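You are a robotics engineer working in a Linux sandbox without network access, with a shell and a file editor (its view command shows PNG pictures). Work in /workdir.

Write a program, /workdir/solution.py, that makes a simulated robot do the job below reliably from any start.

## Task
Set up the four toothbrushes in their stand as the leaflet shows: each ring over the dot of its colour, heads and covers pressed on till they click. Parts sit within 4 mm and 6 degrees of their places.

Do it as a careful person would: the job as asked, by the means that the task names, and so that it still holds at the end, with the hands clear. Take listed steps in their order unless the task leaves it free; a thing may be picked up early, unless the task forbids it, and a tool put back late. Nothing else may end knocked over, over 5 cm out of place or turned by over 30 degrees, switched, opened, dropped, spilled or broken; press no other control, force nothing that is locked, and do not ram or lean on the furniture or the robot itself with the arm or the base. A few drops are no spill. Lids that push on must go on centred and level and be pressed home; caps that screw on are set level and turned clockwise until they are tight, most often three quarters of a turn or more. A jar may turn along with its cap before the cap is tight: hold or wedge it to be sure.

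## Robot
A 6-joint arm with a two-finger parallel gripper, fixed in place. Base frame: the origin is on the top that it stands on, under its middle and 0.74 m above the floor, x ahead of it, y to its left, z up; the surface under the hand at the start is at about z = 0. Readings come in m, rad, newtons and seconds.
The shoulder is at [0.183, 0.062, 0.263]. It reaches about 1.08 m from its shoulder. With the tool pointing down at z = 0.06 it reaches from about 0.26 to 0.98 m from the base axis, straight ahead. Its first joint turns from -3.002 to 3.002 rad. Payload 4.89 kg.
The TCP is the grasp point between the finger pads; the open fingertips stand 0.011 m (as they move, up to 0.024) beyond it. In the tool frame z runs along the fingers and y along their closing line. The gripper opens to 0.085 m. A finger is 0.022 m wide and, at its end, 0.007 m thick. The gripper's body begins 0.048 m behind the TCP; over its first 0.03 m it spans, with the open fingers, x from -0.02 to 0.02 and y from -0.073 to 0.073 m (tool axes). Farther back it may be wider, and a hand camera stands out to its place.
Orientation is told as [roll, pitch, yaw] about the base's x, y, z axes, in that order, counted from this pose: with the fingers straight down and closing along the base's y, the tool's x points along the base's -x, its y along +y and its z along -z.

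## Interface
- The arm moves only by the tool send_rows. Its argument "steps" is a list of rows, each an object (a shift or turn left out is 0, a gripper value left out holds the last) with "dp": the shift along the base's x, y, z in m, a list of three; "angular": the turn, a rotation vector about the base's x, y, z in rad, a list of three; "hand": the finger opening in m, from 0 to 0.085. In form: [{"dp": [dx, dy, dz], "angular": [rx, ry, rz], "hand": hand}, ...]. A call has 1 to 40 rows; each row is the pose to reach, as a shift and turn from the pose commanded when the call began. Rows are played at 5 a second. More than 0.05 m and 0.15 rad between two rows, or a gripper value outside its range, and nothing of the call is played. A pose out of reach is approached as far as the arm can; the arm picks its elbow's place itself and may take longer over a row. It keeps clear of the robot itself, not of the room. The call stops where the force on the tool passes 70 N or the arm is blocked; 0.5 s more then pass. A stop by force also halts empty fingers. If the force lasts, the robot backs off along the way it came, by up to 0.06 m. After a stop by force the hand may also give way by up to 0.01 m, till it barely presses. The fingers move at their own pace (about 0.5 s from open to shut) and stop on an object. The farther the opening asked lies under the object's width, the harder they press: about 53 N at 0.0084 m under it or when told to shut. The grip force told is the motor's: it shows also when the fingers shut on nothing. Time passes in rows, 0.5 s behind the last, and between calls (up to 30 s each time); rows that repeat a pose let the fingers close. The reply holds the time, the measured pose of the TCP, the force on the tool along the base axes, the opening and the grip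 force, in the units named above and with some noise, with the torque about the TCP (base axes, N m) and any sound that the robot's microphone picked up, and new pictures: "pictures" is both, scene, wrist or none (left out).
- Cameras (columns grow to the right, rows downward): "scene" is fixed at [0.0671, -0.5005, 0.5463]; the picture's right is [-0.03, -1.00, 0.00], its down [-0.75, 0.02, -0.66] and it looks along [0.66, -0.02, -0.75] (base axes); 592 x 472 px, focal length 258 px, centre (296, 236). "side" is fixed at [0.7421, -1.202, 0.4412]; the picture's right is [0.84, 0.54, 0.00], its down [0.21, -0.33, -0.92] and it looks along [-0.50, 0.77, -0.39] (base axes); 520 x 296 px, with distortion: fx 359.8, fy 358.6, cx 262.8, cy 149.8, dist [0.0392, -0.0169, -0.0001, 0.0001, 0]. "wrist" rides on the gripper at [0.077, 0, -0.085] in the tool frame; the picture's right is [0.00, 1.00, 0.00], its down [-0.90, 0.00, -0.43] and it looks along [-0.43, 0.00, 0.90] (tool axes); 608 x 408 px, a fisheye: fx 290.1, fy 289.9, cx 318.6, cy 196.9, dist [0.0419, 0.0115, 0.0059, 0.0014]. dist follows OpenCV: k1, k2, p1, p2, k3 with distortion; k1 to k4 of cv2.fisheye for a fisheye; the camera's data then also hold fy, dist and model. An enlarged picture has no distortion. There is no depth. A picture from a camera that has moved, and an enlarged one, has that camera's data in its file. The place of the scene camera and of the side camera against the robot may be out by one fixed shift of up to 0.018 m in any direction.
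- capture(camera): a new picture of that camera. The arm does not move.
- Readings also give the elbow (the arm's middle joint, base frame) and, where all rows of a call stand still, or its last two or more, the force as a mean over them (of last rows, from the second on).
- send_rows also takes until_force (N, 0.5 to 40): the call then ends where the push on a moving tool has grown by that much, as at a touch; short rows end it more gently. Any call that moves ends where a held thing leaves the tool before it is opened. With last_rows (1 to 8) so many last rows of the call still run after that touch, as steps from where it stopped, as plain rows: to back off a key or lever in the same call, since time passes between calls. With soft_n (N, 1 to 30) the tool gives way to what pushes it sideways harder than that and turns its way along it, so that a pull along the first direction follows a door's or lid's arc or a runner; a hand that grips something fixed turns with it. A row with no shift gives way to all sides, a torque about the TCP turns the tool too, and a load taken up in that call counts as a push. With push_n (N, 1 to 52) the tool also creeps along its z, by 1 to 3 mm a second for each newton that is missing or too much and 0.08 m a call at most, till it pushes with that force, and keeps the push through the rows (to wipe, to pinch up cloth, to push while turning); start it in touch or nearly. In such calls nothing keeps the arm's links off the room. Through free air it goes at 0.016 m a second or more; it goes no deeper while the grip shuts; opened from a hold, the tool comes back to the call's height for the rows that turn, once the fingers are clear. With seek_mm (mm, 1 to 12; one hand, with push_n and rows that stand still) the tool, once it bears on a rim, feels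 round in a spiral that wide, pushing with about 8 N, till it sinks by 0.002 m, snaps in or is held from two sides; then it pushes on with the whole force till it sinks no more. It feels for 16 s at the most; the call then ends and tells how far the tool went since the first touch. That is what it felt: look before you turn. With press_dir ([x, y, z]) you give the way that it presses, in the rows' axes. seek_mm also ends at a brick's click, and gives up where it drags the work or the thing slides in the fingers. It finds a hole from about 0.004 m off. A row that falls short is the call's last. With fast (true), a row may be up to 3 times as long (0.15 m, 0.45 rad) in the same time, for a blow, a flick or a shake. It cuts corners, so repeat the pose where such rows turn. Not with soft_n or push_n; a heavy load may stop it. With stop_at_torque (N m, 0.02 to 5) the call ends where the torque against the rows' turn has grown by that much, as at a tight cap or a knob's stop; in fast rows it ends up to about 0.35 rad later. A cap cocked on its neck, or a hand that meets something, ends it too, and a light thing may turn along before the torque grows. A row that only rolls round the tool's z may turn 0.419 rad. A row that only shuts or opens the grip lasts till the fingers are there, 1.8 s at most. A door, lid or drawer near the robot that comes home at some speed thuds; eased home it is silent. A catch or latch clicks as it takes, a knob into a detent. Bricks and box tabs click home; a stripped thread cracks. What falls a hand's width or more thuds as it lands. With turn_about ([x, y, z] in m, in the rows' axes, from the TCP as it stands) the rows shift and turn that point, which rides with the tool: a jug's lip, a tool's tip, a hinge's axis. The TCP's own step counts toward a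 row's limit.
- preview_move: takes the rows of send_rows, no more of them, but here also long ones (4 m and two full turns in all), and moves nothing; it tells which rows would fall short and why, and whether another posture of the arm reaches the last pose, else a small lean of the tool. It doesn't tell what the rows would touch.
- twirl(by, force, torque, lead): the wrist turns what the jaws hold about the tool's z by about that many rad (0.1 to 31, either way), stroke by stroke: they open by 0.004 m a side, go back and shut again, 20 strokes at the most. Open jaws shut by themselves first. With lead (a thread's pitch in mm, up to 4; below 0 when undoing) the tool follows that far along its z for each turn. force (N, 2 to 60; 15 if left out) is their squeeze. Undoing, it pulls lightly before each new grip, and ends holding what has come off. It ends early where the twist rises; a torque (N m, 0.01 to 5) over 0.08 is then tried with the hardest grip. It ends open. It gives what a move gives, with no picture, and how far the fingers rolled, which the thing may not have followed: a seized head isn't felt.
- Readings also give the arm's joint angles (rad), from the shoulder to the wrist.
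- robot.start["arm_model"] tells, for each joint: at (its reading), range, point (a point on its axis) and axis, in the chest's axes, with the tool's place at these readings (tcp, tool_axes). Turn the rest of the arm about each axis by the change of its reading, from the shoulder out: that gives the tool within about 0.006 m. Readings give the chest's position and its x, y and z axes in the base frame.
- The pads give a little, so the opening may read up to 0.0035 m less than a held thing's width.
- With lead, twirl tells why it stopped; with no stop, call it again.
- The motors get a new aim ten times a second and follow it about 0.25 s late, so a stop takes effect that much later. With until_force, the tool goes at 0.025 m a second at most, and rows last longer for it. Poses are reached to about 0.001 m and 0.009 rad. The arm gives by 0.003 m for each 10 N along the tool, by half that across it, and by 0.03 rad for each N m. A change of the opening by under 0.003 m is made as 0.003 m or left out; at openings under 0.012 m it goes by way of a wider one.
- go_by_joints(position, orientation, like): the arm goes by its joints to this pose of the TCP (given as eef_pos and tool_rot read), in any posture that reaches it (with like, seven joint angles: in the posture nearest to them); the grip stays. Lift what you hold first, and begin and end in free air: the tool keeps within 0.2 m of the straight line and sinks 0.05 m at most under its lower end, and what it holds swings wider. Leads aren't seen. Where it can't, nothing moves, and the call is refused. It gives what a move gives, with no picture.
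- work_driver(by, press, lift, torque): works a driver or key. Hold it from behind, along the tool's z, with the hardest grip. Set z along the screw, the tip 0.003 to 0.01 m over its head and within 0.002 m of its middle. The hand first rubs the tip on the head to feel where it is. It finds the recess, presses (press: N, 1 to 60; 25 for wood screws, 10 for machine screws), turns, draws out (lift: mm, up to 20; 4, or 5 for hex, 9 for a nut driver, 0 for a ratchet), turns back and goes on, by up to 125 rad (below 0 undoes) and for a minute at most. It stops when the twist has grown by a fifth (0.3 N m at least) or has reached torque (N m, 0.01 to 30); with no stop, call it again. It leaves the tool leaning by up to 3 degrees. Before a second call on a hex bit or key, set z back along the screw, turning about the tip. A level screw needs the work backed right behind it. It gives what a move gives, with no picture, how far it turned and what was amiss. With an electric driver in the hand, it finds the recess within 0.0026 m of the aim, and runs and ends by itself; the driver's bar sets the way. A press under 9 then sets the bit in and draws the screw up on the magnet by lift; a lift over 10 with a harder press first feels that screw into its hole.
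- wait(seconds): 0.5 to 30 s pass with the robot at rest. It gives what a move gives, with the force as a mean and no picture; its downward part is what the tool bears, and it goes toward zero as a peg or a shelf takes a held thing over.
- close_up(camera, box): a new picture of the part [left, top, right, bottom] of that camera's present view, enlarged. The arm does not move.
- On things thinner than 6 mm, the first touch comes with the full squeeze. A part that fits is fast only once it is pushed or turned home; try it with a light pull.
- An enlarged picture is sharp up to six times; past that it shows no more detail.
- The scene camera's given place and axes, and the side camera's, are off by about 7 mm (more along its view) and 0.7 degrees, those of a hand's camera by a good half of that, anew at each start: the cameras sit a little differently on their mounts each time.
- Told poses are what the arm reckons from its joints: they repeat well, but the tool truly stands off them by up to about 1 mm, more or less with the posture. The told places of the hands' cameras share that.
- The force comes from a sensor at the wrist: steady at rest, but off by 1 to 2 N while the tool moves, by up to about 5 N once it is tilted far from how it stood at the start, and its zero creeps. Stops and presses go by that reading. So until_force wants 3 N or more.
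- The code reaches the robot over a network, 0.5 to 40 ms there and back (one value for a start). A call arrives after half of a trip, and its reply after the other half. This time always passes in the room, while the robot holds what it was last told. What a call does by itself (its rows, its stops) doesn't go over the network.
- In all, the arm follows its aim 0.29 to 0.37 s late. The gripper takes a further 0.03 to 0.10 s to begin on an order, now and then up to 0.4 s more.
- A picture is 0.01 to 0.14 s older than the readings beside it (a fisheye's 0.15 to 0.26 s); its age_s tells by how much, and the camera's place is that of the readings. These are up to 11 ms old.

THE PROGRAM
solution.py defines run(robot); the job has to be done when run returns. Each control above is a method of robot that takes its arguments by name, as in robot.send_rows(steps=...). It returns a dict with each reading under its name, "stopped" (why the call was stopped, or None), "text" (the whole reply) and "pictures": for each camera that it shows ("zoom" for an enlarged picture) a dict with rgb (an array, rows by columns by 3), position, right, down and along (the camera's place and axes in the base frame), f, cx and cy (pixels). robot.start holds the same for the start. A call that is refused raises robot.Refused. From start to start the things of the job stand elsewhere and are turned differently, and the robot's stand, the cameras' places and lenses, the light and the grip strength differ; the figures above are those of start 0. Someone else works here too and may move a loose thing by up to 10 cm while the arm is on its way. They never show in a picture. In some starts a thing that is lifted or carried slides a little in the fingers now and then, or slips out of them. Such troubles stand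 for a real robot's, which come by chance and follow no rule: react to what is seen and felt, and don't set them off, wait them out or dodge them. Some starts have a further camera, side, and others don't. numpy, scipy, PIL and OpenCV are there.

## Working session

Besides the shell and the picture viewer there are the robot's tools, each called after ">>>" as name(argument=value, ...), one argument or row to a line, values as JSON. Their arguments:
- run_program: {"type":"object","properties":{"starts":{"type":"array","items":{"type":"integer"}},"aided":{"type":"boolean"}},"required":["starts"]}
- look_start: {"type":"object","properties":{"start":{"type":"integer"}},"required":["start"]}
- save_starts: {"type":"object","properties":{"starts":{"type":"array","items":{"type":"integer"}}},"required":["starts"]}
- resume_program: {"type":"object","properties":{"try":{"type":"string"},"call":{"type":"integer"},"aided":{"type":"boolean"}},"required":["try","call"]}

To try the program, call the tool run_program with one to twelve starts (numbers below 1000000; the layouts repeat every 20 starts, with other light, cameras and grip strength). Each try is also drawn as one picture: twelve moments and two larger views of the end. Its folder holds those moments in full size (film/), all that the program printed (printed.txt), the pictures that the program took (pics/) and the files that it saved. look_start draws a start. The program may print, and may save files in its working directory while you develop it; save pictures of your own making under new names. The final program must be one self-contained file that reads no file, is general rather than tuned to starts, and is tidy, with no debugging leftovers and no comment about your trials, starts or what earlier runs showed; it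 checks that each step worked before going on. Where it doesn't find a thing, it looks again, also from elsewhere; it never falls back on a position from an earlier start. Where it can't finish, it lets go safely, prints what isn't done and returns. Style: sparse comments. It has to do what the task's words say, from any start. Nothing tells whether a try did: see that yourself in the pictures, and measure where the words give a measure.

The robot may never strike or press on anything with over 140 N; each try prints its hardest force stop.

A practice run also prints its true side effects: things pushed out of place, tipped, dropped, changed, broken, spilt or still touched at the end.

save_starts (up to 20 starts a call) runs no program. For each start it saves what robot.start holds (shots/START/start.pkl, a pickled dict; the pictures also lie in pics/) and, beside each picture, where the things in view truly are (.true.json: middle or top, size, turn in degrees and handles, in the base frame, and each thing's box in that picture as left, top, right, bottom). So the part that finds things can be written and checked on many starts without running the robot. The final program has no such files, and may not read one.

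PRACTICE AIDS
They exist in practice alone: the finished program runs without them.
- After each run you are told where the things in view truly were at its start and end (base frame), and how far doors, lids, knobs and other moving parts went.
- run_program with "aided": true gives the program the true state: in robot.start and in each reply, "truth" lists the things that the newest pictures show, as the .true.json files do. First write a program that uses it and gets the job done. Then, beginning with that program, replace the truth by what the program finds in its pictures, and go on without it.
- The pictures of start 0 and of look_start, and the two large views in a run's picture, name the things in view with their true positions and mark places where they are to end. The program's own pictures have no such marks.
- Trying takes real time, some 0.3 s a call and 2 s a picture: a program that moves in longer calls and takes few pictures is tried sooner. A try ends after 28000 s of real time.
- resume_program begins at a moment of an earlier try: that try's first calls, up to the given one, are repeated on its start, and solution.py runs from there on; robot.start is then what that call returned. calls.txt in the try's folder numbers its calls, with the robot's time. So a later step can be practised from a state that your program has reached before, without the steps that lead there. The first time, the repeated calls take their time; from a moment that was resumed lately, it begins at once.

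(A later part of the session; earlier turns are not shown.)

```bash
cd /workdir; ls; wc -l src/*.py dbg.py
```

```text
aided.py
base.py
build.py
cal.py
dbg.py
dev.py
dims.py
e1.py
e2.py
e3.py
e4.py
ed.py
geo.py
held.py
mont.py
pics
plan.py
prof.py
runs
shots
sl.py
solution.py
src
src_v1
start0
t1.py
t10.py
t2.py
t3.py
t4.py
t5.py
t6.py
t7.py
t8.py
t9.py
tab.py
tl.py
trace.txt
v
vis.py
x1.py
x2.py
x_drop.py
   15 src/a_head.py
   87 src/b_geom.py
  107 src/c_shapes.py
  217 src/d_view.py
   56 src/e_room.py
  150 src/f_arm.py
  157 src/g_find.py
  771 src/h_job.py
   73 dbg.py
 1633 total
```

```bash
cd /workdir; cat src/a_head.py src/b_geom.py src/c_shapes.py src/d_view.py
```

```text
"""Sets up four toothbrushes in their stand: handles, rings, heads, covers."""
import itertools
from contextlib import suppress
from dataclasses import dataclass

import cv2
import numpy as np
from scipy.interpolate import interp1d
from scipy.optimize import least_squares
from scipy.spatial.transform import Rotation

MM = 0.001
DEG = np.pi / 180
X, Y, Z = np.eye(3)
DOWN = np.diag([-1.0, 1.0, -1.0])


# ---------------------------------------------------------------- geometry

def unit(v):
    return v / np.maximum(np.linalg.norm(v, axis=-1, keepdims=True), 1e-12)


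def wrap(angle):
    return (angle + np.pi) % (2 * np.pi) - np.pi


def turn(vector):
    return cv2.Rodrigues(np.asarray(vector, float))[0]


def turn_of(matrix):
    return Rotation.from_matrix(matrix).as_rotvec()


def tool_axes(yaw, lean=0.0, roll=0.0):
    return turn(Z * yaw) @ turn(Y * lean) @ turn(X * roll) @ DOWN


def tool_angles(axes):
    return Rotation.from_matrix(axes @ DOWN).as_euler('ZYX')


class Pose:
    """A rigid placement. A part's origin is its foot, z its axis and x its face."""

    def __init__(self, p=(0, 0, 0), R=np.eye(3)):
        self.p, self.R = np.array(p, float), R

    def __call__(self, points):
        return np.asarray(points) @ self.R.T + self.p

    def __matmul__(self, other):
        return Pose(self(other.p), self.R @ other.R)

    def inverse(self):
        return Pose(-self.R.T @ self.p, self.R.T)

    def shifted(self, by):
        return Pose(self.p + by, self.R)

    def spun(self, angle):
        return Pose(self.p, self.R @ turn(Z * angle))

    def at(self, height):
        return self.p + self.R[:, 2] * height

    def swung(self, pivot, vector):
        R = turn(vector)
        return Pose(pivot + R @ (self.p - pivot), R @ self.R)

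    @property
    def yaw(self):
        return np.arctan2(self.R[1, 0], self.R[0, 0])

    @property
    def heading(self):
        """The direction in which z leans."""
        return np.arctan2(self.R[1, 2], self.R[0, 2])

    @property
    def tilt(self):
        return np.arccos(np.clip(self.R[2, 2], -1, 1))


def upright(point, yaw=0.0):
    return Pose(point, turn(Z * yaw))


def apart(a, b):
    """How far two poses differ, a turn counting as the way of a point 3 cm out."""
    return np.linalg.norm(a.p - b.p) + 0.03 * np.linalg.norm(turn_of(a.R @ b.R.T))


def lattice(reach, step, axes=(X, Y)):
    ticks = np.arange(-np.floor(reach / step), np.floor(reach / step) + 1) * step
    return np.array(list(itertools.product(ticks, repeat=len(axes)))) @ np.array(axes)


def combine(*shifts):
    """Every sum of one shift from each list."""
    return sum(np.array(column) for column in zip(*itertools.product(*shifts)))


# ---------------------------------------------------------------- the parts (mm)

# The stand and the trays face along x, like the parts in them.
HOLES = np.array([(0, y, 8) for y in (-90, -30, 30, 90)]) * MM
DOTS = HOLES[:, None] + np.array([(31.5, 0, 28.2), (-31.5, 0, 28.2)]) * MM
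SIDE_DOTS = HOLES[:, None] + np.array([(38, 0, 10), (-38, 0, 10)]) * MM
STAND_HALF, TRAY_HALF = np.array([38, 125]) * MM, np.array([75, 125]) * MM
TRAY_FLOOR, TRAY_RIM, TRAY_WALL, CUP_TOP = np.array([4.4, 11.6, 2.4, 24]) * MM
BACK_ROW, FRONT_ROW = (np.array([(x, y, 4.4) for y in (-90, -30, 30, 90)]) * MM for x in (-38, 38))
COLOURS = {'blue': (75, 135, 210), 'pink': (230, 135, 170), 'green': (90, 180, 95), 'orange': (240, 135, 45)}


class Shape:
    """Round pieces (foot, axis, length, r0, r1, bore), circles and lines, in a thing's frame."""

    def __init__(self, length, radius, clear=False):
        self.length, self.radius, self.clear = length * MM, radius * MM, clear
        self.pieces, self.circles, self.lines = [], [], []

    def piece(self, z0, z1, r0, r1=None, bore=0.0, foot=(0, 0, 0), axis=Z):
        r1 = r0 if r1 is None else r1
        self.pieces.append(((foot + axis * z0) * MM, axis, (z1 - z0) * MM, r0 * MM, r1 * MM, bore * MM))

    def circle(self, z, r, foot=(0, 0, 0), axis=Z, weight=1.0):
        self.circles.append(((foot + axis * z) * MM, axis, r * MM, weight))

    def rectangle(self, z, half, corner):
        for a, b, side in ((0, 1, 1), (0, 1, -1), (1, 0, 1), (1, 0, -1)):
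            ends = np.full((2, 3), float(z))
            ends[:, a], ends[:, b] = (corner - half[a], half[a] - corner), side * half[b]
            self.lines.append(ends * MM)


def make_stand():
    s = Shape(36, 0, clear=True)
    for dot in DOTS.reshape(-1, 3):
        s.circle(0, 4.6, dot / MM)
    return s


def make_tray():
    s = Shape(11.6, 0, clear=True)
    s.rectangle(11.6, TRAY_HALF / MM, 16)
    s.rectangle(11.6, (TRAY_HALF - TRAY_WALL) / MM, 16)
    return s


def make_handle():
    s = Shape(147, 13.6)
    for piece in ((0, 83, 13.6), (83, 112, 13.6, 13), (112, 117, 10.2), (117, 118, 10.2, 9.2),
                  (118, 126, 5.5), (126, 127, 5.5, 4.5), (127, 146.2, 2), (146.2, 147, 2, 1.35)):
        s.piece(*piece)
    for z, r in ((112, 13), (117, 10.2), (118, 9.2), (126, 5.5), (127, 4.5)):
        s.circle(z, r)
    s.circle(146.2, 2, weight=3)
    s.circle(147, 1.35, weight=3)
    return s


def make_ring():
    s = Shape(8.3, 9.35)
    s.piece(0, 8.3, 9.35, bore=5.95)
    for z, r in itertools.product((0, 8.3), (5.95, 9.35)):
        s.circle(z, r)
    return s


def make_stem():
    """As much of a head as looks the same from all sides."""
    s = Shape(65.5, 6.6)
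    for piece in ((0, 23, 6.6), (23, 30, 6.6, 5.35), (30, 37, 5.35, 4.3), (37, 43.5, 4.3, 3.4), (43.5, 54, 3.4)):
        s.piece(*piece)
    s.circle(0, 6.6, weight=3)
    return s


def make_head():
    s, disc = make_stem(), np.array([0, 0, 58.6])
    s.piece(-2.7, 1.95, 6.5, foot=disc, axis=X)
    s.circle(-2.7, 6.5, disc, X, weight=1.5)
    s.circle(1.95, 6.5, disc, X, weight=1.5)
    for count, r in ((11, 4.37), (5, 1.82)):
        for a in np.arange(count) * 2 * np.pi / count:
            foot = disc + r * np.array([0, np.cos(a), np.sin(a)])
            s.piece(1.95, 7.9, 1.0, foot=foot, axis=X)
            s.circle(7.9, 1.0, foot, X, weight=0.5)
    return s


def make_cover():
    s = Shape(86, 13, clear=True)
    s.piece(0, 84.5, 12.95)
    s.piece(0, 82.4, 10.6)
    for z, r, weight in ((0, 12.95, 1), (0, 10.6, 1), (82.5, 10.55, 2), (84.6, 12.55, 1.5), (86.1, 10.2, 1)):
        s.circle(z, r, weight=weight)
    return s


STAND, TRAY, STEM = make_stand(), make_tray(), make_stem()
SHAPES = {'handle': make_handle(), 'ring': make_ring(), 'head': make_head(), 'cover': make_cover()}


def finger_tip(opening):
    """How far the fingertips stand beyond the TCP."""
    return np.sqrt((57.5 * MM) ** 2 - (opening / 2 - 5.5 * MM) ** 2) - 33 * MM


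# ---------------------------------------------------------------- pictures

class View:
    """A picture with its camera; `mount` corrects the told place and axes of the camera."""

    def __init__(self, picture, mount=np.zeros(6), tool=None, opening=0.0):
        self.rgb = np.ascontiguousarray(picture['rgb'])
        self.tool, self.opening = tool, opening
        u, _, vt = np.linalg.svd(np.array([picture[k] for k in ('right', 'down', 'along')], float))
        self.told = Pose(picture['position'], (u @ vt).T)
        self.focal = np.array([picture['f'], picture.get('fy', picture['f'])])
        self.centre = np.array([picture['cx'], picture['cy']]) - 0.5
        self.model, self.dist = picture.get('model'), picture.get('dist')
        self.size = np.array(self.rgb.shape[1::-1])
        self.tone = np.sqrt(self.rgb.astype(np.float32) + 6)
        self.heed, self.slopes = np.ones(self.rgb.shape[:2], np.float32), {}
        self.remount(mount)

    def remount(self, mount):
        self.pose = self.told @ Pose(mount[3:], turn(mount[:3]))
        return self

    def project(self, points):
        q = (np.asarray(points) - self.pose.p) @ self.pose.R
        r = np.maximum(np.hypot(q[..., 0], q[..., 1]), 1e-9)
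        if self.model == 'fisheye':
            t = np.arctan2(r, q[..., 2])
            gain = t * np.polyval([*self.dist[3::-1], 1], t * t) / r
        else:
            gain = 1 / np.maximum(q[..., 2], 1e-6)
            if self.dist is not None:
                gain = gain * np.polyval([self.dist[1], self.dist[0], 1], np.minimum(r * gain, 1.2) ** 2)
        return q[..., :2] * gain[..., None] * self.focal + self.centre

    def inside(self, pixels, border=2):
        return ((pixels >= border) & (pixels <= self.size - 1 - border)).all(-1)

    def scale(self, point):
        """Pixels for each metre at that point."""
        across = unit(np.cross(point - self.pose.p, self.pose.R[:, 1])) * MM
        return np.linalg.norm(self.project(point + across) - self.project(point)) / MM

    def overlook(self, points):
        """From now on, edges within the hull of these points do not count."""
        hull = cv2.convexHull(self.project(points).round().astype(np.int32))
        cv2.fillConvexPoly(self.heed, hull, 0)
        cv2.polylines(self.heed, [hull], True, 0, 4)
        self.slopes.clear()

    def colours(self, points):
        return sample(self.rgb, self.project(points)).astype(float)

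    def behind_fingers(self, points):
        if self.tool is None:
            return np.zeros(points.shape[:-1], bool)
        w, tip = self.opening / 2, finger_tip(self.opening)
        eye = self.tool.inverse()(self.pose.p)
        ray = self.tool.inverse()(points) - eye
        ray[np.abs(ray) < 1e-9] = 1e-9
        hidden = np.zeros(points.shape[:-1], bool)
        boxes = [((-0.012, w + 0.0002, tip - 0.039), (0.012, w + 0.012, tip + 0.001)),
                 ((-0.02, w + 0.002, -0.08), (0.02, w + 0.05, tip - 0.038)),
                 ((-0.01, w + 0.002, tip - 0.04), (0.01, w + 0.022, tip - 0.012)),
                 ((-0.03, 0, -0.1), (0.03, 0.07, -0.06))]
        for (low, high), side in itertools.product(boxes, (1, -1)):
            t = (np.array([low, high])[:, None] * (1, side, 1) - eye) / ray.reshape(-1, 3)
            enter, leave = t.min(0).max(-1), t.max(0).min(-1)
            hidden |= ((enter < leave) & (enter < 1) & (leave > 0)).reshape(hidden.shape)
        return hidden


def sample(image, pixels):
    flat = pixels.reshape(-1, 2).astype(np.float32)
    rows = np.resize(flat, (len(flat) // 1024 + 1, 1024, 2))
    out = cv2.remap(image, rows, None, cv2.INTER_LINEAR)
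    return out.reshape(-1, *image.shape[2:])[:len(flat)].reshape(*pixels.shape[:-1], *image.shape[2:])


def hidden_by(shape, pose, points, eye):
    """Which of the points the shape hides from the eye."""
    if shape.clear:
        return np.zeros(len(points), bool)
    start = pose.inverse()(points)
    ray = unit(pose.inverse()(eye) - start)
    foot, axis, length, r0, r1, bore = (np.array(column) for column in zip(*shape.pieces))
    offset = start[:, None] - foot
    s, ds = (offset * axis).sum(-1), ray @ axis.T + 1e-12
    offset, across = offset - s[..., None] * axis, ray[:, None] - ds[..., None] * axis
    a, b = (across ** 2).sum(-1) + 1e-12, (offset * across).sum(-1)

    def chord(radius):
        root = np.sqrt(np.maximum(b * b - a * ((offset ** 2).sum(-1) - radius ** 2), 0))
        return (-b - root) / a, (-b + root) / a

    ends = np.array([0.05 * MM - s, length - 0.05 * MM - s]) / ds
    enter, leave = chord(np.minimum(r0, r1) - 0.05 * MM)
    enter, leave = np.maximum(np.maximum(enter, ends.min(0)), 0), np.minimum(leave, ends.max(0))
    free = chord(bore + 0.05 * MM)
    through = (bore > 0) & (free[0] <= enter) & (leave <= free[1])
    return ((enter < leave) & ~through).any(-1)


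def outline(shape, pose, view, others=()):
    """The edges that the view should show: points, their pixels, normals there and weights."""
    eye = pose.inverse()(view.pose.p)
    points, tangents, weights = [], [], []
    for centre, axis, r, weight in shape.circles:
        a = np.linspace(0, 2 * np.pi, int(np.clip(r * 5000, 8, 40)), endpoint=False)[:, None]
        u = unit(np.cross(axis, eye - centre))
        v = np.cross(axis, u)
        points.append(centre + r * (np.cos(a) * u + np.sin(a) * v))
        tangents.append(np.cos(a) * v - np.sin(a) * u)
        weights.append(np.full(len(a), weight))
    for a, b in shape.lines:
        points.append(np.linspace(a, b, 30))
        tangents.append(np.tile(unit(b - a), (30, 1)))
        weights.append(np.ones(30))
    for foot, axis, length, r0, r1, _ in shape.pieces:
        along = (eye - foot) @ axis
        towards = eye - foot - along * axis
        cosine = (r0 + (r1 - r0) * along / length) / np.linalg.norm(towards)
        if abs(cosine) > 0.9 or length < 2 * MM:
            continue
        count = int(np.clip(length / (2 * MM), 3, 22))
        t = (np.arange(count)[:, None] + 0.5) / count
        for side in (1, -1):
            out = cosine * unit(towards) + side * np.sqrt(1 - cosine ** 2) * np.cross(axis, unit(towards))
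            line = length * axis + (r1 - r0) * out
            points.append(foot + r0 * out + t * line)
            tangents.append(np.tile(unit(line), (count, 1)))
            weights.append(np.full(count, 1.5 if r0 > 1.5 * MM else 0.5))
    points, tangents, weights = pose(np.vstack(points)), np.vstack(tangents) @ pose.R.T, np.hstack(weights)
    pixels = view.project(points)
    keep = view.inside(pixels, 6) & ~view.behind_fingers(points)
    for other, place in [(shape, pose), *others]:
        keep &= ~hidden_by(other, place, points, view.pose.p)
    along = unit(view.project(points[keep] + tangents[keep] * 0.1 * MM) - pixels[keep])
    return points[keep], pixels[keep], along[:, ::-1] * (1, -1), weights[keep]


def edge_strength(view, pixels, normals, blur):
    """0 to 1: how clear an edge with that normal lies at each pixel."""
    blur = round(blur, 1)
    if blur not in view.slopes:
        smooth = cv2.GaussianBlur(view.tone, (0, 0), blur)
        gx, gy = (cv2.Sobel(smooth, cv2.CV_32F, *d, scale=blur / 8) for d in ((1, 0), (0, 1)))
        tensor = np.dstack([(gx * gx).sum(2), (gx * gy).sum(2), (gy * gy).sum(2)])
        view.slopes[blur] = tensor * view.heed[..., None], max(6 * np.median(tensor[..., 0] + tensor[..., 2]), 0.003)
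    tensor, floor = view.slopes[blur]
    xx, xy, yy = np.moveaxis(sample(tensor, pixels), -1, 0)
    nx, ny = normals[..., 0], normals[..., 1]
    energy = np.maximum(xx * nx * nx + 2 * xy * nx * ny + yy * ny * ny, 0)
    return energy / (xx + yy + floor) * energy / (xx + yy + 1e-9), energy


def search(shape, poses, shifts, views, blur, others=()):
    """The pose and shift whose outline lies best on the pictures' edges, and its score."""
    best = (poses[0], 0.0)
    for pose in poses:
        scores = np.zeros(len(shifts))
        for view in views:
            points, _, normals, weights = outline(shape, pose, view, others)
            if len(points) >= 12:
                sigma = max(1.0, blur * view.scale(pose.at(shape.length / 2)))
                clarity, _ = edge_strength(view, view.project(points + shifts[:, None]), normals, sigma)
                scores += clarity @ weights / weights.sum() / len(views)
        if scores.max() > best[1]:
            best = (pose.shifted(shifts[scores.argmax()]), scores.max())
    return best


def nearest_edges(view, pixels, normals, reach):
    """For each pixel, the way along its normal to the likeliest edge, and that edge's clarity."""
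    steps = np.linspace(-2, 2, 33) * reach
    clarity, energy = edge_strength(view, pixels[:, None] + steps[:, None] * normals[:, None],
                                    normals[:, None], float(np.clip(round(reach / 3), 1, 3)))
    left, mid, right = energy[:, :-2], energy[:, 1:-1], energy[:, 2:]
    peaks = (mid > left) & (mid >= right)
    merit = peaks * clarity[:, 1:-1] * mid ** 0.25 * np.exp(-0.5 * (steps[1:-1] / reach) ** 2)
    i, k = np.arange(len(pixels)), merit.argmax(1)
    bend = np.minimum(left[i, k] - 2 * mid[i, k] + right[i, k], -1e-9)
    way = steps[k + 1] + np.clip(0.5 * (left[i, k] - right[i, k]) / bend, -1, 1) * (steps[1] - steps[0])
    return way, clarity[i, k + 1] * peaks[i, k]


def refine(shape, pose, views, spread, prior=None, frame=np.eye(3), others=()):
    """Fits the outline to the edges. `spread` is how far the pose may lie from the prior:
    three shifts and three turns along the frame's axes. Returns the pose and the share that fits."""
    prior, share = prior or pose, 0.0
    for reach in np.array([1.0, 0.7, 0.5, 0.35, 0.25, 0.2, 0.2]) * MM:
        rows, ways, trust, counts = [], [], [], []
        for view in views:
            points, pixels, normals, weights = outline(shape, pose, view, others)
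            if len(points) < 12:
                continue
            scale = view.scale(pose.at(shape.length / 2))
            way, clarity = nearest_edges(view, pixels, normals, max(reach * scale, 1.0))
            slope = np.stack([((view.project(points + 0.1 * MM * e) - pixels) * normals).sum(1)
                              for e in np.eye(3)], 1) / (0.1 * MM * scale)
            rows.append(np.hstack([slope @ frame, np.cross(points - pose.p, slope) @ frame]))
            ways.append(way / scale)
            trust.append(clarity * weights / weights.sum())
            counts.append(np.full(len(way), max(reach, 1.0 / scale)))
        if not rows:
            return pose, 0.0
        rows, ways, trust, width = np.vstack(rows), np.hstack(ways), np.hstack(trust), np.hstack(counts)
        off = np.r_[(pose.p - prior.p) @ frame, turn_of(pose.R @ prior.R.T) @ frame]
        pull, step = 1 / np.array(spread) ** 2, np.zeros(6)
        for _ in range(4):
            fitting = trust / (1 + (2 * (ways - rows @ step) / width) ** 2) ** 2
            w = fitting * 30 / (width / 2) ** 2
            step = np.linalg.solve(rows.T * w @ rows + np.diag(pull), rows.T @ (w * ways) - pull * off)
        pose = Pose(pose.p + frame @ step[:3], turn(frame @ step[3:]) @ pose.R)
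        share = (trust * (np.abs(ways - rows @ step) < width)).sum() / len(views)
    return pose, share
```

```bash
cd /workdir; cat src/e_room.py src/f_arm.py src/g_find.py
```

```text
# ---------------------------------------------------------------- room for the hand

class Block:
    """An upright prism with a rounded rectangle for its plan; with `wall`, only a wall that thick."""

    def __init__(self, place, half, corner, top, wall=None):
        self.place, self.half, self.corner, self.top, self.wall = place, np.array(half), corner, top, wall

    def beside(self, points):
        q = np.abs(((points - self.place.p) @ self.place.R)[..., :2]) - self.half + self.corner
        way = np.linalg.norm(np.maximum(q, 0), axis=-1) + np.minimum(q.max(-1), 0) - self.corner
        return np.maximum(way, -way - self.wall) if self.wall else way


def post(point, radius, top):
    return Block(upright(point), (radius, radius), radius, top)


def clearance(points, blocks):
    """The least distance from the points to the blocks; the last two axes are points and xyz."""
    least = np.full(points.shape[:-2], np.inf)
    for block in blocks:
        least = np.minimum(least, np.maximum(block.beside(points), points[..., 2] - block.top).min(-1))
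    return least


def rise_needed(points, blocks, margin):
    """How far the points must rise to pass over the blocks."""
    rise = np.full(points.shape[:-2], -np.inf)
    for block in blocks:
        under = np.where(block.beside(points) < margin, block.top - points[..., 2], -np.inf)
        rise = np.maximum(rise, under.max(-1))
    return rise


def hand_points(opening):
    """Points on the fingers, the gripper's body, the camera and the wrist, in the tool frame."""
    w, tip = opening / 2 / MM, finger_tip(opening) / MM
    points = [(x, side * y, tip - back)
              for back, inner, outer, half in ((0, w, w + 7, 11), (6, w, w + 7, 11), (13, w, w + 8, 11),
                                               (22, w, w + 13, 11), (36, w, w + 24, 13), (50, w, w + 32, 16),
                                               (70, 0, (w + 95) / 2, 19), (86, 0, 65, 20))
              for side in (1, -1) for y in np.linspace(inner, outer, 4 if back < 10 else 2 + back // 18)
              for x in np.linspace(-half, half, 7 if back < 10 else 3)]
    points += [(42 * np.cos(a), 42 * np.sin(a), z) for a in np.arange(12) * np.pi / 6 for z in (-80, -130, -180)]
    points += [(x, y, z) for x, z in ((45, -90), (62, -72), (80, -66), (98, -76), (100, -100)) for y in (-22, 0, 22)]
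    return np.array(points) * MM


def body_points(shape, pose):
    """Points on a part's hull."""
    a = np.arange(8) * np.pi / 4
    return pose([(shape.radius * np.cos(t), shape.radius * np.sin(t), z)
                 for t in a for z in np.linspace(0, shape.length, 5)])


# ---------------------------------------------------------------- the arm

class Trouble(Exception):
    """A step did not work."""


class Dropped(Trouble):
    """The held part left the fingers."""


class Arm:
    SHIFT_STEP, TURN_STEP = MM, 0.5 * DEG

    def __init__(self, robot):
        self.robot = robot
        start, model = robot.start, robot.start['arm_model']
        self.moving = [i for i, axis in enumerate(model['axis']) if np.any(axis)]
        chest = Pose(start['chest position'], np.array(start['chest axes']).T)
        self.rest = np.array(model['at'])[self.moving]
        self.limits = np.array(model['range'])[self.moving].T
        self.pivots = chest(np.array(model['point'])[self.moving])
        self.axes = unit(np.array(model['axis'])[self.moving]) @ chest.R.T
        self.rest_tool = chest @ Pose(model['tcp'], np.array(model['tool_axes']).T)
        self.mount, self.opening, self.clicks = np.zeros(6), min(start['gripper_width'], 0.085), 0
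        self.read(start)
        self.aim = self.tool
        self.eye = View(start['pictures']['wrist'])
        self.eye_in_tool = self.tool.inverse() @ self.eye.told

    def read(self, reply):
        self.tool = Pose(reply['eef_pos'], Rotation.from_euler('xyz', reply['tool_rot']).as_matrix() @ DOWN)
        self.joints = np.array(reply['joint angles'])[self.moving]
        self.force = np.array(reply['contact_force'])
        self.width = reply['gripper_width']
        self.clicks += any(word in str(reply.get('heard')) for word in ('snap', 'click'))
        return reply

    def chain(self, joints):
        """The tool's pose, its Jacobian and the joints' places at these joint angles."""
        R, p, pivots, axes = np.eye(3), np.zeros(3), [], []
        for pivot, axis, angle in zip(self.pivots, self.axes, joints - self.rest):
            pivots.append(R @ pivot + p)
            axes.append(R @ axis)
            R = R @ turn(axis * angle)
            p = pivots[-1] - R @ pivot
        tool, pivots, axes = Pose(p, R) @ self.rest_tool, np.array(pivots), np.array(axes)
        return tool, np.hstack([np.cross(axes, tool.p - pivots), axes]).T, pivots

    def solve(self, goal):
        """The joint angles for a pose, or None where the arm cannot comfortably take it."""
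        bearing = np.arctan2(*(goal.p - self.pivots[0])[1::-1])
        joints = np.array([bearing - 0.2, 0.3, 1.5, 1.8, np.pi / 2, 0.0])
        joints[5] = joints[0] - tool_angles(goal.R)[0]
        low, high = self.limits[0] + 0.06, self.limits[1] - 0.06
        low[2] += 0.22
        for _ in range(25):
            tool, jacobian, _ = self.chain(joints)
            error = np.r_[goal.p - tool.p, turn_of(goal.R @ tool.R.T)]
            if np.abs(error).max() < 5e-4:
                joints[5] = wrap(joints[5])
                return joints if low[5] < joints[5] < high[5] else None
            step = np.linalg.solve(jacobian.T @ jacobian + 1e-5 * np.eye(6), jacobian.T @ error)
            joints = joints + step / max(1.0, 2 * np.abs(step).max())
            joints[:5] = np.clip(joints[:5], low[:5], high[:5])
        return None

    def easy_yaw(self, point):
        """The yaw that leaves the last joint in the middle of its range there."""
        return np.arctan2(*(point - self.pivots[0])[1::-1]) - 0.2

    def within_reach(self, point):
        return 0.2 < np.linalg.norm((point - self.pivots[0])[:2]) < 1.05

    def reaches(self, *poses):
        """Whether the arm can take all the poses; near its own base the robot is asked about the last."""
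        if any(self.solve(pose) is None for pose in poses):
            return False
        goal = poses[-1]
        if np.linalg.norm((goal.p - self.pivots[0])[:2]) > 0.33:
            return True
        rows = [{'dp': (pose.p - self.aim.p).tolist(), 'angular': turn_of(pose.R @ self.aim.R.T).tolist()} for pose in poses[-2:]]
        return 'fall short' not in self.robot.preview_move(steps=rows)['text']

    def send(self, poses, **options):
        """Plays the poses as rows. Returns the reply."""
        while True:
            turns = [turn_of(pose.R @ self.aim.R.T) for pose in poses[:40]]
            count = next((i for i, t in enumerate(turns) if np.linalg.norm(t) > 2.8), len(turns))
            rows = [{'dp': (pose.p - self.aim.p).tolist(), 'angular': t.tolist(), 'hand': self.opening}
                    for pose, t in zip(poses[:count], turns)]
            try:
                reply = self.read(self.robot.send_rows(steps=rows, **options))
            except self.robot.Refused as refusal:
                raise Trouble('the arm refused a move') from refusal
            self.aim, poses = poses[count - 1], poses[count:]
            if reply['stopped'] or (poses and np.linalg.norm(self.aim.p - self.tool.p) > 0.01):
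                self.aim, poses = self.tool, []
            if 'left the tool' in (reply['stopped'] or ''):
                raise Dropped('it slipped out of the fingers')
            if not poses:
                return reply

    def follow(self, corners, step=0.04, hold=2, **options):
        """Goes through the poses by straight lines; tells whether it got to the last."""
        poses, last = [], self.aim
        for corner in corners:
            twist = turn_of(corner.R @ last.R.T)
            count = int(max(np.linalg.norm(corner.p - last.p) / step, np.linalg.norm(twist) / 0.14)) + 1
            poses += [Pose(last.p + (corner.p - last.p) * t, turn(twist * t) @ last.R)
                      for t in np.arange(1, count + 1) / count]
            last = corner
        reply = self.send(poses + [last] * hold, **options)
        self.aim = self.tool
        return not reply['stopped'] and np.linalg.norm(self.tool.p - last.p) < 4 * MM

    def settle(self, goal, lever):
        """Puts the point `lever` of the tool exactly in place. The arm moves in whole steps of
        shift and turn, so a slight tilt makes up what lies between two shifts."""
        for gain in (1, 0.75, 0.75):
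            twist = turn_of(goal.R @ self.tool.R.T)
            turns = np.vstack([np.zeros(3), np.round(twist / self.TURN_STEP) + lattice(1, 1)]) * self.TURN_STEP
            left = goal(lever) - self.tool(lever) - np.cross(turns, self.tool.R @ lever)
            shifts = np.round(left / self.SHIFT_STEP) * self.SHIFT_STEP
            cost = np.hypot(np.linalg.norm((left - shifts)[:, :2], axis=1), 0.012 * np.linalg.norm(turns - twist, axis=1))
            best = cost.argmin()
            if cost[0] < cost[best] + 0.1 * MM and not shifts[0, :2].any() and abs(shifts[0, 2]) < 1.5 * MM:
                return
            self.shift(gain * shifts[best], gain * turns[best])

    def shift(self, by, twist=np.zeros(3)):
        return self.send([Pose(self.aim.p + by, turn(twist) @ self.aim.R)] * 2)

    def grip(self, opening):
        self.opening = opening
        self.send([self.aim] * 3)

    def picture(self, points=None):
        """A wrist picture, enlarged round the points if any are given."""
        if points is None:
            picture = self.robot.capture(camera='wrist')['pictures']['wrist']
        else:
            self.eye.told = self.tool @ self.eye_in_tool
            pixels = self.eye.remount(self.mount).project(points)
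            half = np.clip(np.ptp(pixels, axis=0).max() / 2 + 6, 34, 200)
            middle = np.clip((pixels.min(0) + pixels.max(0)) / 2, half, self.eye.size - half)
            box = [int(v) for v in (*(middle - half), *(middle + half))]
            picture = self.robot.close_up(camera='wrist', box=box)['pictures']['zoom']
        return View(picture, self.mount, self.tool, self.width)


# ---------------------------------------------------------------- finding things

def top_view(view, middle, reach, step):
    """The picture laid onto the level plane through `middle`: places, colours and which are in sight."""
    ticks = np.arange(-reach, reach, step)
    places = middle + ticks[None, :, None] * X + ticks[:, None, None] * Y
    pixels = view.project(places)
    ahead = (places - view.pose.p) @ view.pose.R[:, 2] > 0
    return places, sample(view.rgb, pixels).astype(np.float32), view.inside(pixels) & ahead


def peaks_of(score, spacing, count):
    score, found = score.copy(), []
    for _ in range(count):
        at = np.unravel_index(score.argmax(), score.shape)
        found.append(at)
        cv2.circle(score, (int(at[1]), int(at[0])), int(spacing), -1e9, -1)
    return found


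def find_slabs(view, shape, count):
    """Rough places of the dark stand or of the blue trays on the wooden top, with their merit."""
    step, along = 5 * MM, view.pose.R[:, 2]
    middle = (view.pose.p + unit(along * (1, 1, 0) + 1e-9) * 0.3) * (1, 1, 0) + Z * shape.length * 0.7
    places, rgb, seen = top_view(view, middle, 0.8, step)
    blueness = (rgb[..., 2] - rgb[..., 0]) / (rgb[..., 2] + rgb[..., 0] + 20)
    light = rgb.sum(-1) / 3
    wood = seen & (blueness < -0.12) & (light > 50)
    if wood.sum() < 500:
        return []
    if shape is STAND:
        half, own = STAND_HALF, (light < 0.72 * np.median(light[wood])) & (np.abs(blueness) < 0.15) & (light > 12)
    else:
        half, own = TRAY_HALF, (blueness > 0.04) & (light > 0.4 * np.median(light[wood]))
    own, wood = (own & seen).astype(np.float32), wood.astype(np.float32)
    ticks = np.arange(-36, 37) * step
    patch = ticks[None, :, None] * X + ticks[:, None, None] * Y
    yaws, scores = np.arange(-90, 90, 4) * DEG, []
    for yaw in yaws:
        way = Block(upright((0, 0, 0), yaw), half, 14 * MM, 0).beside(patch)
        inner, rim = ((mask / mask.sum()).astype(np.float32) for mask in (way < 0, (way > 0) & (way < 0.03)))
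        scores.append(cv2.filter2D(own, -1, inner) * cv2.filter2D(1 + wood - own, -1, rim) / 2)
    best, which = np.max(scores, 0), np.argmax(scores, 0)
    return [(best[at], upright(places[at] * (1, 1, 0), yaws[which[at]])) for at in peaks_of(best, 0.12 / step, count)]


def fit_level(shape, guess, view, reach, swing, others=(), step=2 * MM):
    """Fits the stand or a tray near the guess. Returns the pose and the share that fits."""
    poses = [guess.spun(a) for a in lattice(swing, step / 0.08, [(1,)])[:, 0]]
    pose, _ = search(shape, poses, lattice(reach, step), [view], 0.6 * step, others)
    return refine(shape, pose, [view], (0.02, 0.02, 1e-4, 1e-4, 1e-4, 0.1), others=others)


def fit_dots(guess, view, reach, swing):
    """Fits the stand's dots freely, as a camera that sits wrongly would show them."""
    ray = unit(guess.p - view.pose.p)
    poses = [guess.spun(a).shifted(ray * depth) for a in lattice(swing, 1.5 * DEG, [(1,)])[:, 0]
             for depth in np.arange(-24, 25, 8) * MM]
    pose, _ = search(STAND, poses, lattice(reach, 2 * MM), [view], 1.2 * MM)
    return refine(STAND, pose, [view], (0.02, 0.02, 0.02, 0.05, 0.05, 0.1))


def best_spin(shape, pose, views, swing):
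    """A head's pose, spun within the swing to where its bristles fit best."""
    if shape is not SHAPES['head']:
        return pose
    poses = [pose.spun(a) for a in lattice(swing, 4 * DEG, [(1,)])[:, 0]]
    return search(shape, poses, lattice(MM, 0.5 * MM, pose.R.T[:2]), views, 0.3 * MM)[0]


def fit_lying(shape, guess, views, others):
    """Fits a lying part to two views, either end first. Returns the pose and the share that fits."""
    rough, half, fits = STEM if shape is SHAPES['head'] else shape, shape.length / 2, []
    for start in (guess, guess.swung(guess.at(half), Z * np.pi)):
        along = start.R[:, 2]
        shifts = combine(lattice(0.3 * shape.length + 0.004, 1.5 * MM, [along]), lattice(0.012, MM, [np.cross(Z, along)]))
        pose, _ = search(rough, [start.swung(start.at(half), Z * a) for a in np.arange(-10, 11, 1.25) * DEG],
                         shifts, views[:1], 0.7 * MM, others)
        ray = unit(views[0].pose.p - pose.at(half))
        pitch = unit(np.cross(ray, pose.R[:, 2]))
        shifts = combine(np.arange(-8, 30)[:, None] * MM * ray, lattice(6 * MM, MM, [pose.R[:, 2]]))
        pose, _ = search(rough, [pose.swung(pose.at(half), pitch * a) for a in np.arange(-30, 31, 1.5) * DEG],
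                         shifts, views, 0.6 * MM, others)
        spread = (0.01, 0.01, 0.01, 0.1, 0.1, 1e-4)
        pose, _ = refine(rough, pose, views, spread, frame=pose.R, others=others)
        shifts = combine(lattice(1.2 * MM, 0.4 * MM, pose.R.T[:2]), lattice(4 * MM, 0.4 * MM, pose.R.T[2:]))
        fits.append(search(shape, [best_spin(shape, pose, views, np.pi)], shifts, views, 0.3 * MM, others))
    pose, _ = max(fits, key=lambda fit: fit[1])
    return refine(shape, pose, views, spread, frame=pose.R, others=others)


def see_button(pose, view):
    """The handle's pose spun so that its face is where the dark button shows; None where it does not show."""
    angles = np.arange(-180, 180) * DEG
    out = np.c_[np.cos(angles), np.sin(angles), 0 * angles]
    points = pose((13.3 * out[:, None] + np.array([89.5, 96.5, 97.5, 98.5, 105.5])[:, None] * Z) * MM)
    light = view.colours(points).sum(-1) + 10
    dark = 1 - light[:, 1:4].mean(1) / light[:, ::4].mean(1)
    seen = (out @ unit(pose.inverse()(view.pose.p) * (1, 1, 0)) > 0.42) & ~view.behind_fingers(points).any(1)
    button = np.clip((19.5 * DEG - np.abs(wrap(angles[:, None] - angles))) / (3 * DEG) + 0.5, 0, 1)[:, seen]
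    gain = (button @ dark[seen]) / np.sqrt((button ** 2).sum(1) + 1e-9)
    best = gain.argmax()
    return pose.spun(angles[best]) if gain[best] > 1.1 else None


def tint(rgb):
    rgb = np.log(np.asarray(rgb, float) + 8)
    return rgb[..., ::2] - rgb[..., 1:2]


def read_dots(stand, view):
    """The stand's pose, facing the side that has blue on the left, and each hole's colour with its tint."""
    patch = lattice(2 * MM, MM)
    tints = tint(np.median(view.colours(stand(DOTS)[:, :, None] + patch).reshape(4, -1, 3), axis=1))
    grey = tint(np.median(view.colours(stand(DOTS * (0.7, 0.65, 1)).reshape(-1, 1, 3) + patch), axis=(0, 1)))
    likeness = {name: unit(tints - grey) @ unit(tint(rgb)) for name, rgb in COLOURS.items()}
    order = max(itertools.permutations(COLOURS), key=lambda names: sum(likeness[n][i] for i, n in enumerate(names)))
    if min(likeness[n][i] for i, n in enumerate(order)) < 0.7:
        return stand, None
    dots = list(zip(order, tints))
    return (stand, dict(dots)) if order.index('blue') < 2 else (stand.spun(np.pi), dict(dots[::-1]))


def calibrate(sightings, stand):
    """The wrist camera's mount and the stand's pose from (view, pixels of the dots) seen from all round."""
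    def placed(x):
        return stand.shifted(x[6:9]).spun(x[9])

    def misses(x):
        dots = placed(x)(DOTS.reshape(-1, 3))
        return np.hstack([(view.remount(x[:6]).project(dots) - pixels).ravel() / view.scale(stand.p) / MM
                          for view, pixels in sightings] + [x[:3] / 0.03, x[3:6] / 0.03])

    fit = least_squares(misses, np.zeros(10), loss='soft_l1', f_scale=0.3, x_scale=MM)
    return fit.x[:6], placed(fit.x)


def ring_colour(pose, view, dots):
    points = outline(SHAPES['ring'], pose, view)[0]
    middle = pose.at(SHAPES['ring'].length / 2)
    radial = points - middle - ((points - middle) @ pose.R[:, 2:]) * pose.R[:, 2]
    seen = unit(np.median(tint(view.colours(points - radial + unit(radial) * 7.6 * MM)), axis=0))
    return max(dots, key=lambda name: seen @ unit(dots[name]))


def ring_blobs(view, middle, reach, colour):
    """Places that show a ring of that tint, the likeliest first."""
    places, rgb, seen = top_view(view, middle * (1, 1, 0) + Z * 0.01, reach, MM)
    along, across = np.moveaxis(tint(rgb) @ np.array([unit(colour), unit(colour)[::-1] * (1, -1)]).T, -1, 0)
    alike = np.clip(along / np.linalg.norm(colour), 0, 1.1) ** 2 * np.exp(-(across / 0.25) ** 2) * seen
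    alike *= sample(view.heed, view.project(places))
    r = np.hypot(*np.mgrid[-20:21, -20:21])
    inner, outer = ((mask / mask.sum()).astype(np.float32) for mask in ((r > 4) & (r < 9), (r > 13) & (r < 20)))
    score = cv2.filter2D(alike.astype(np.float32), -1, inner - 1.2 * outer)
    return [places[at] for at in peaks_of(score, 15, 4) if score[at] > 0.15]
```

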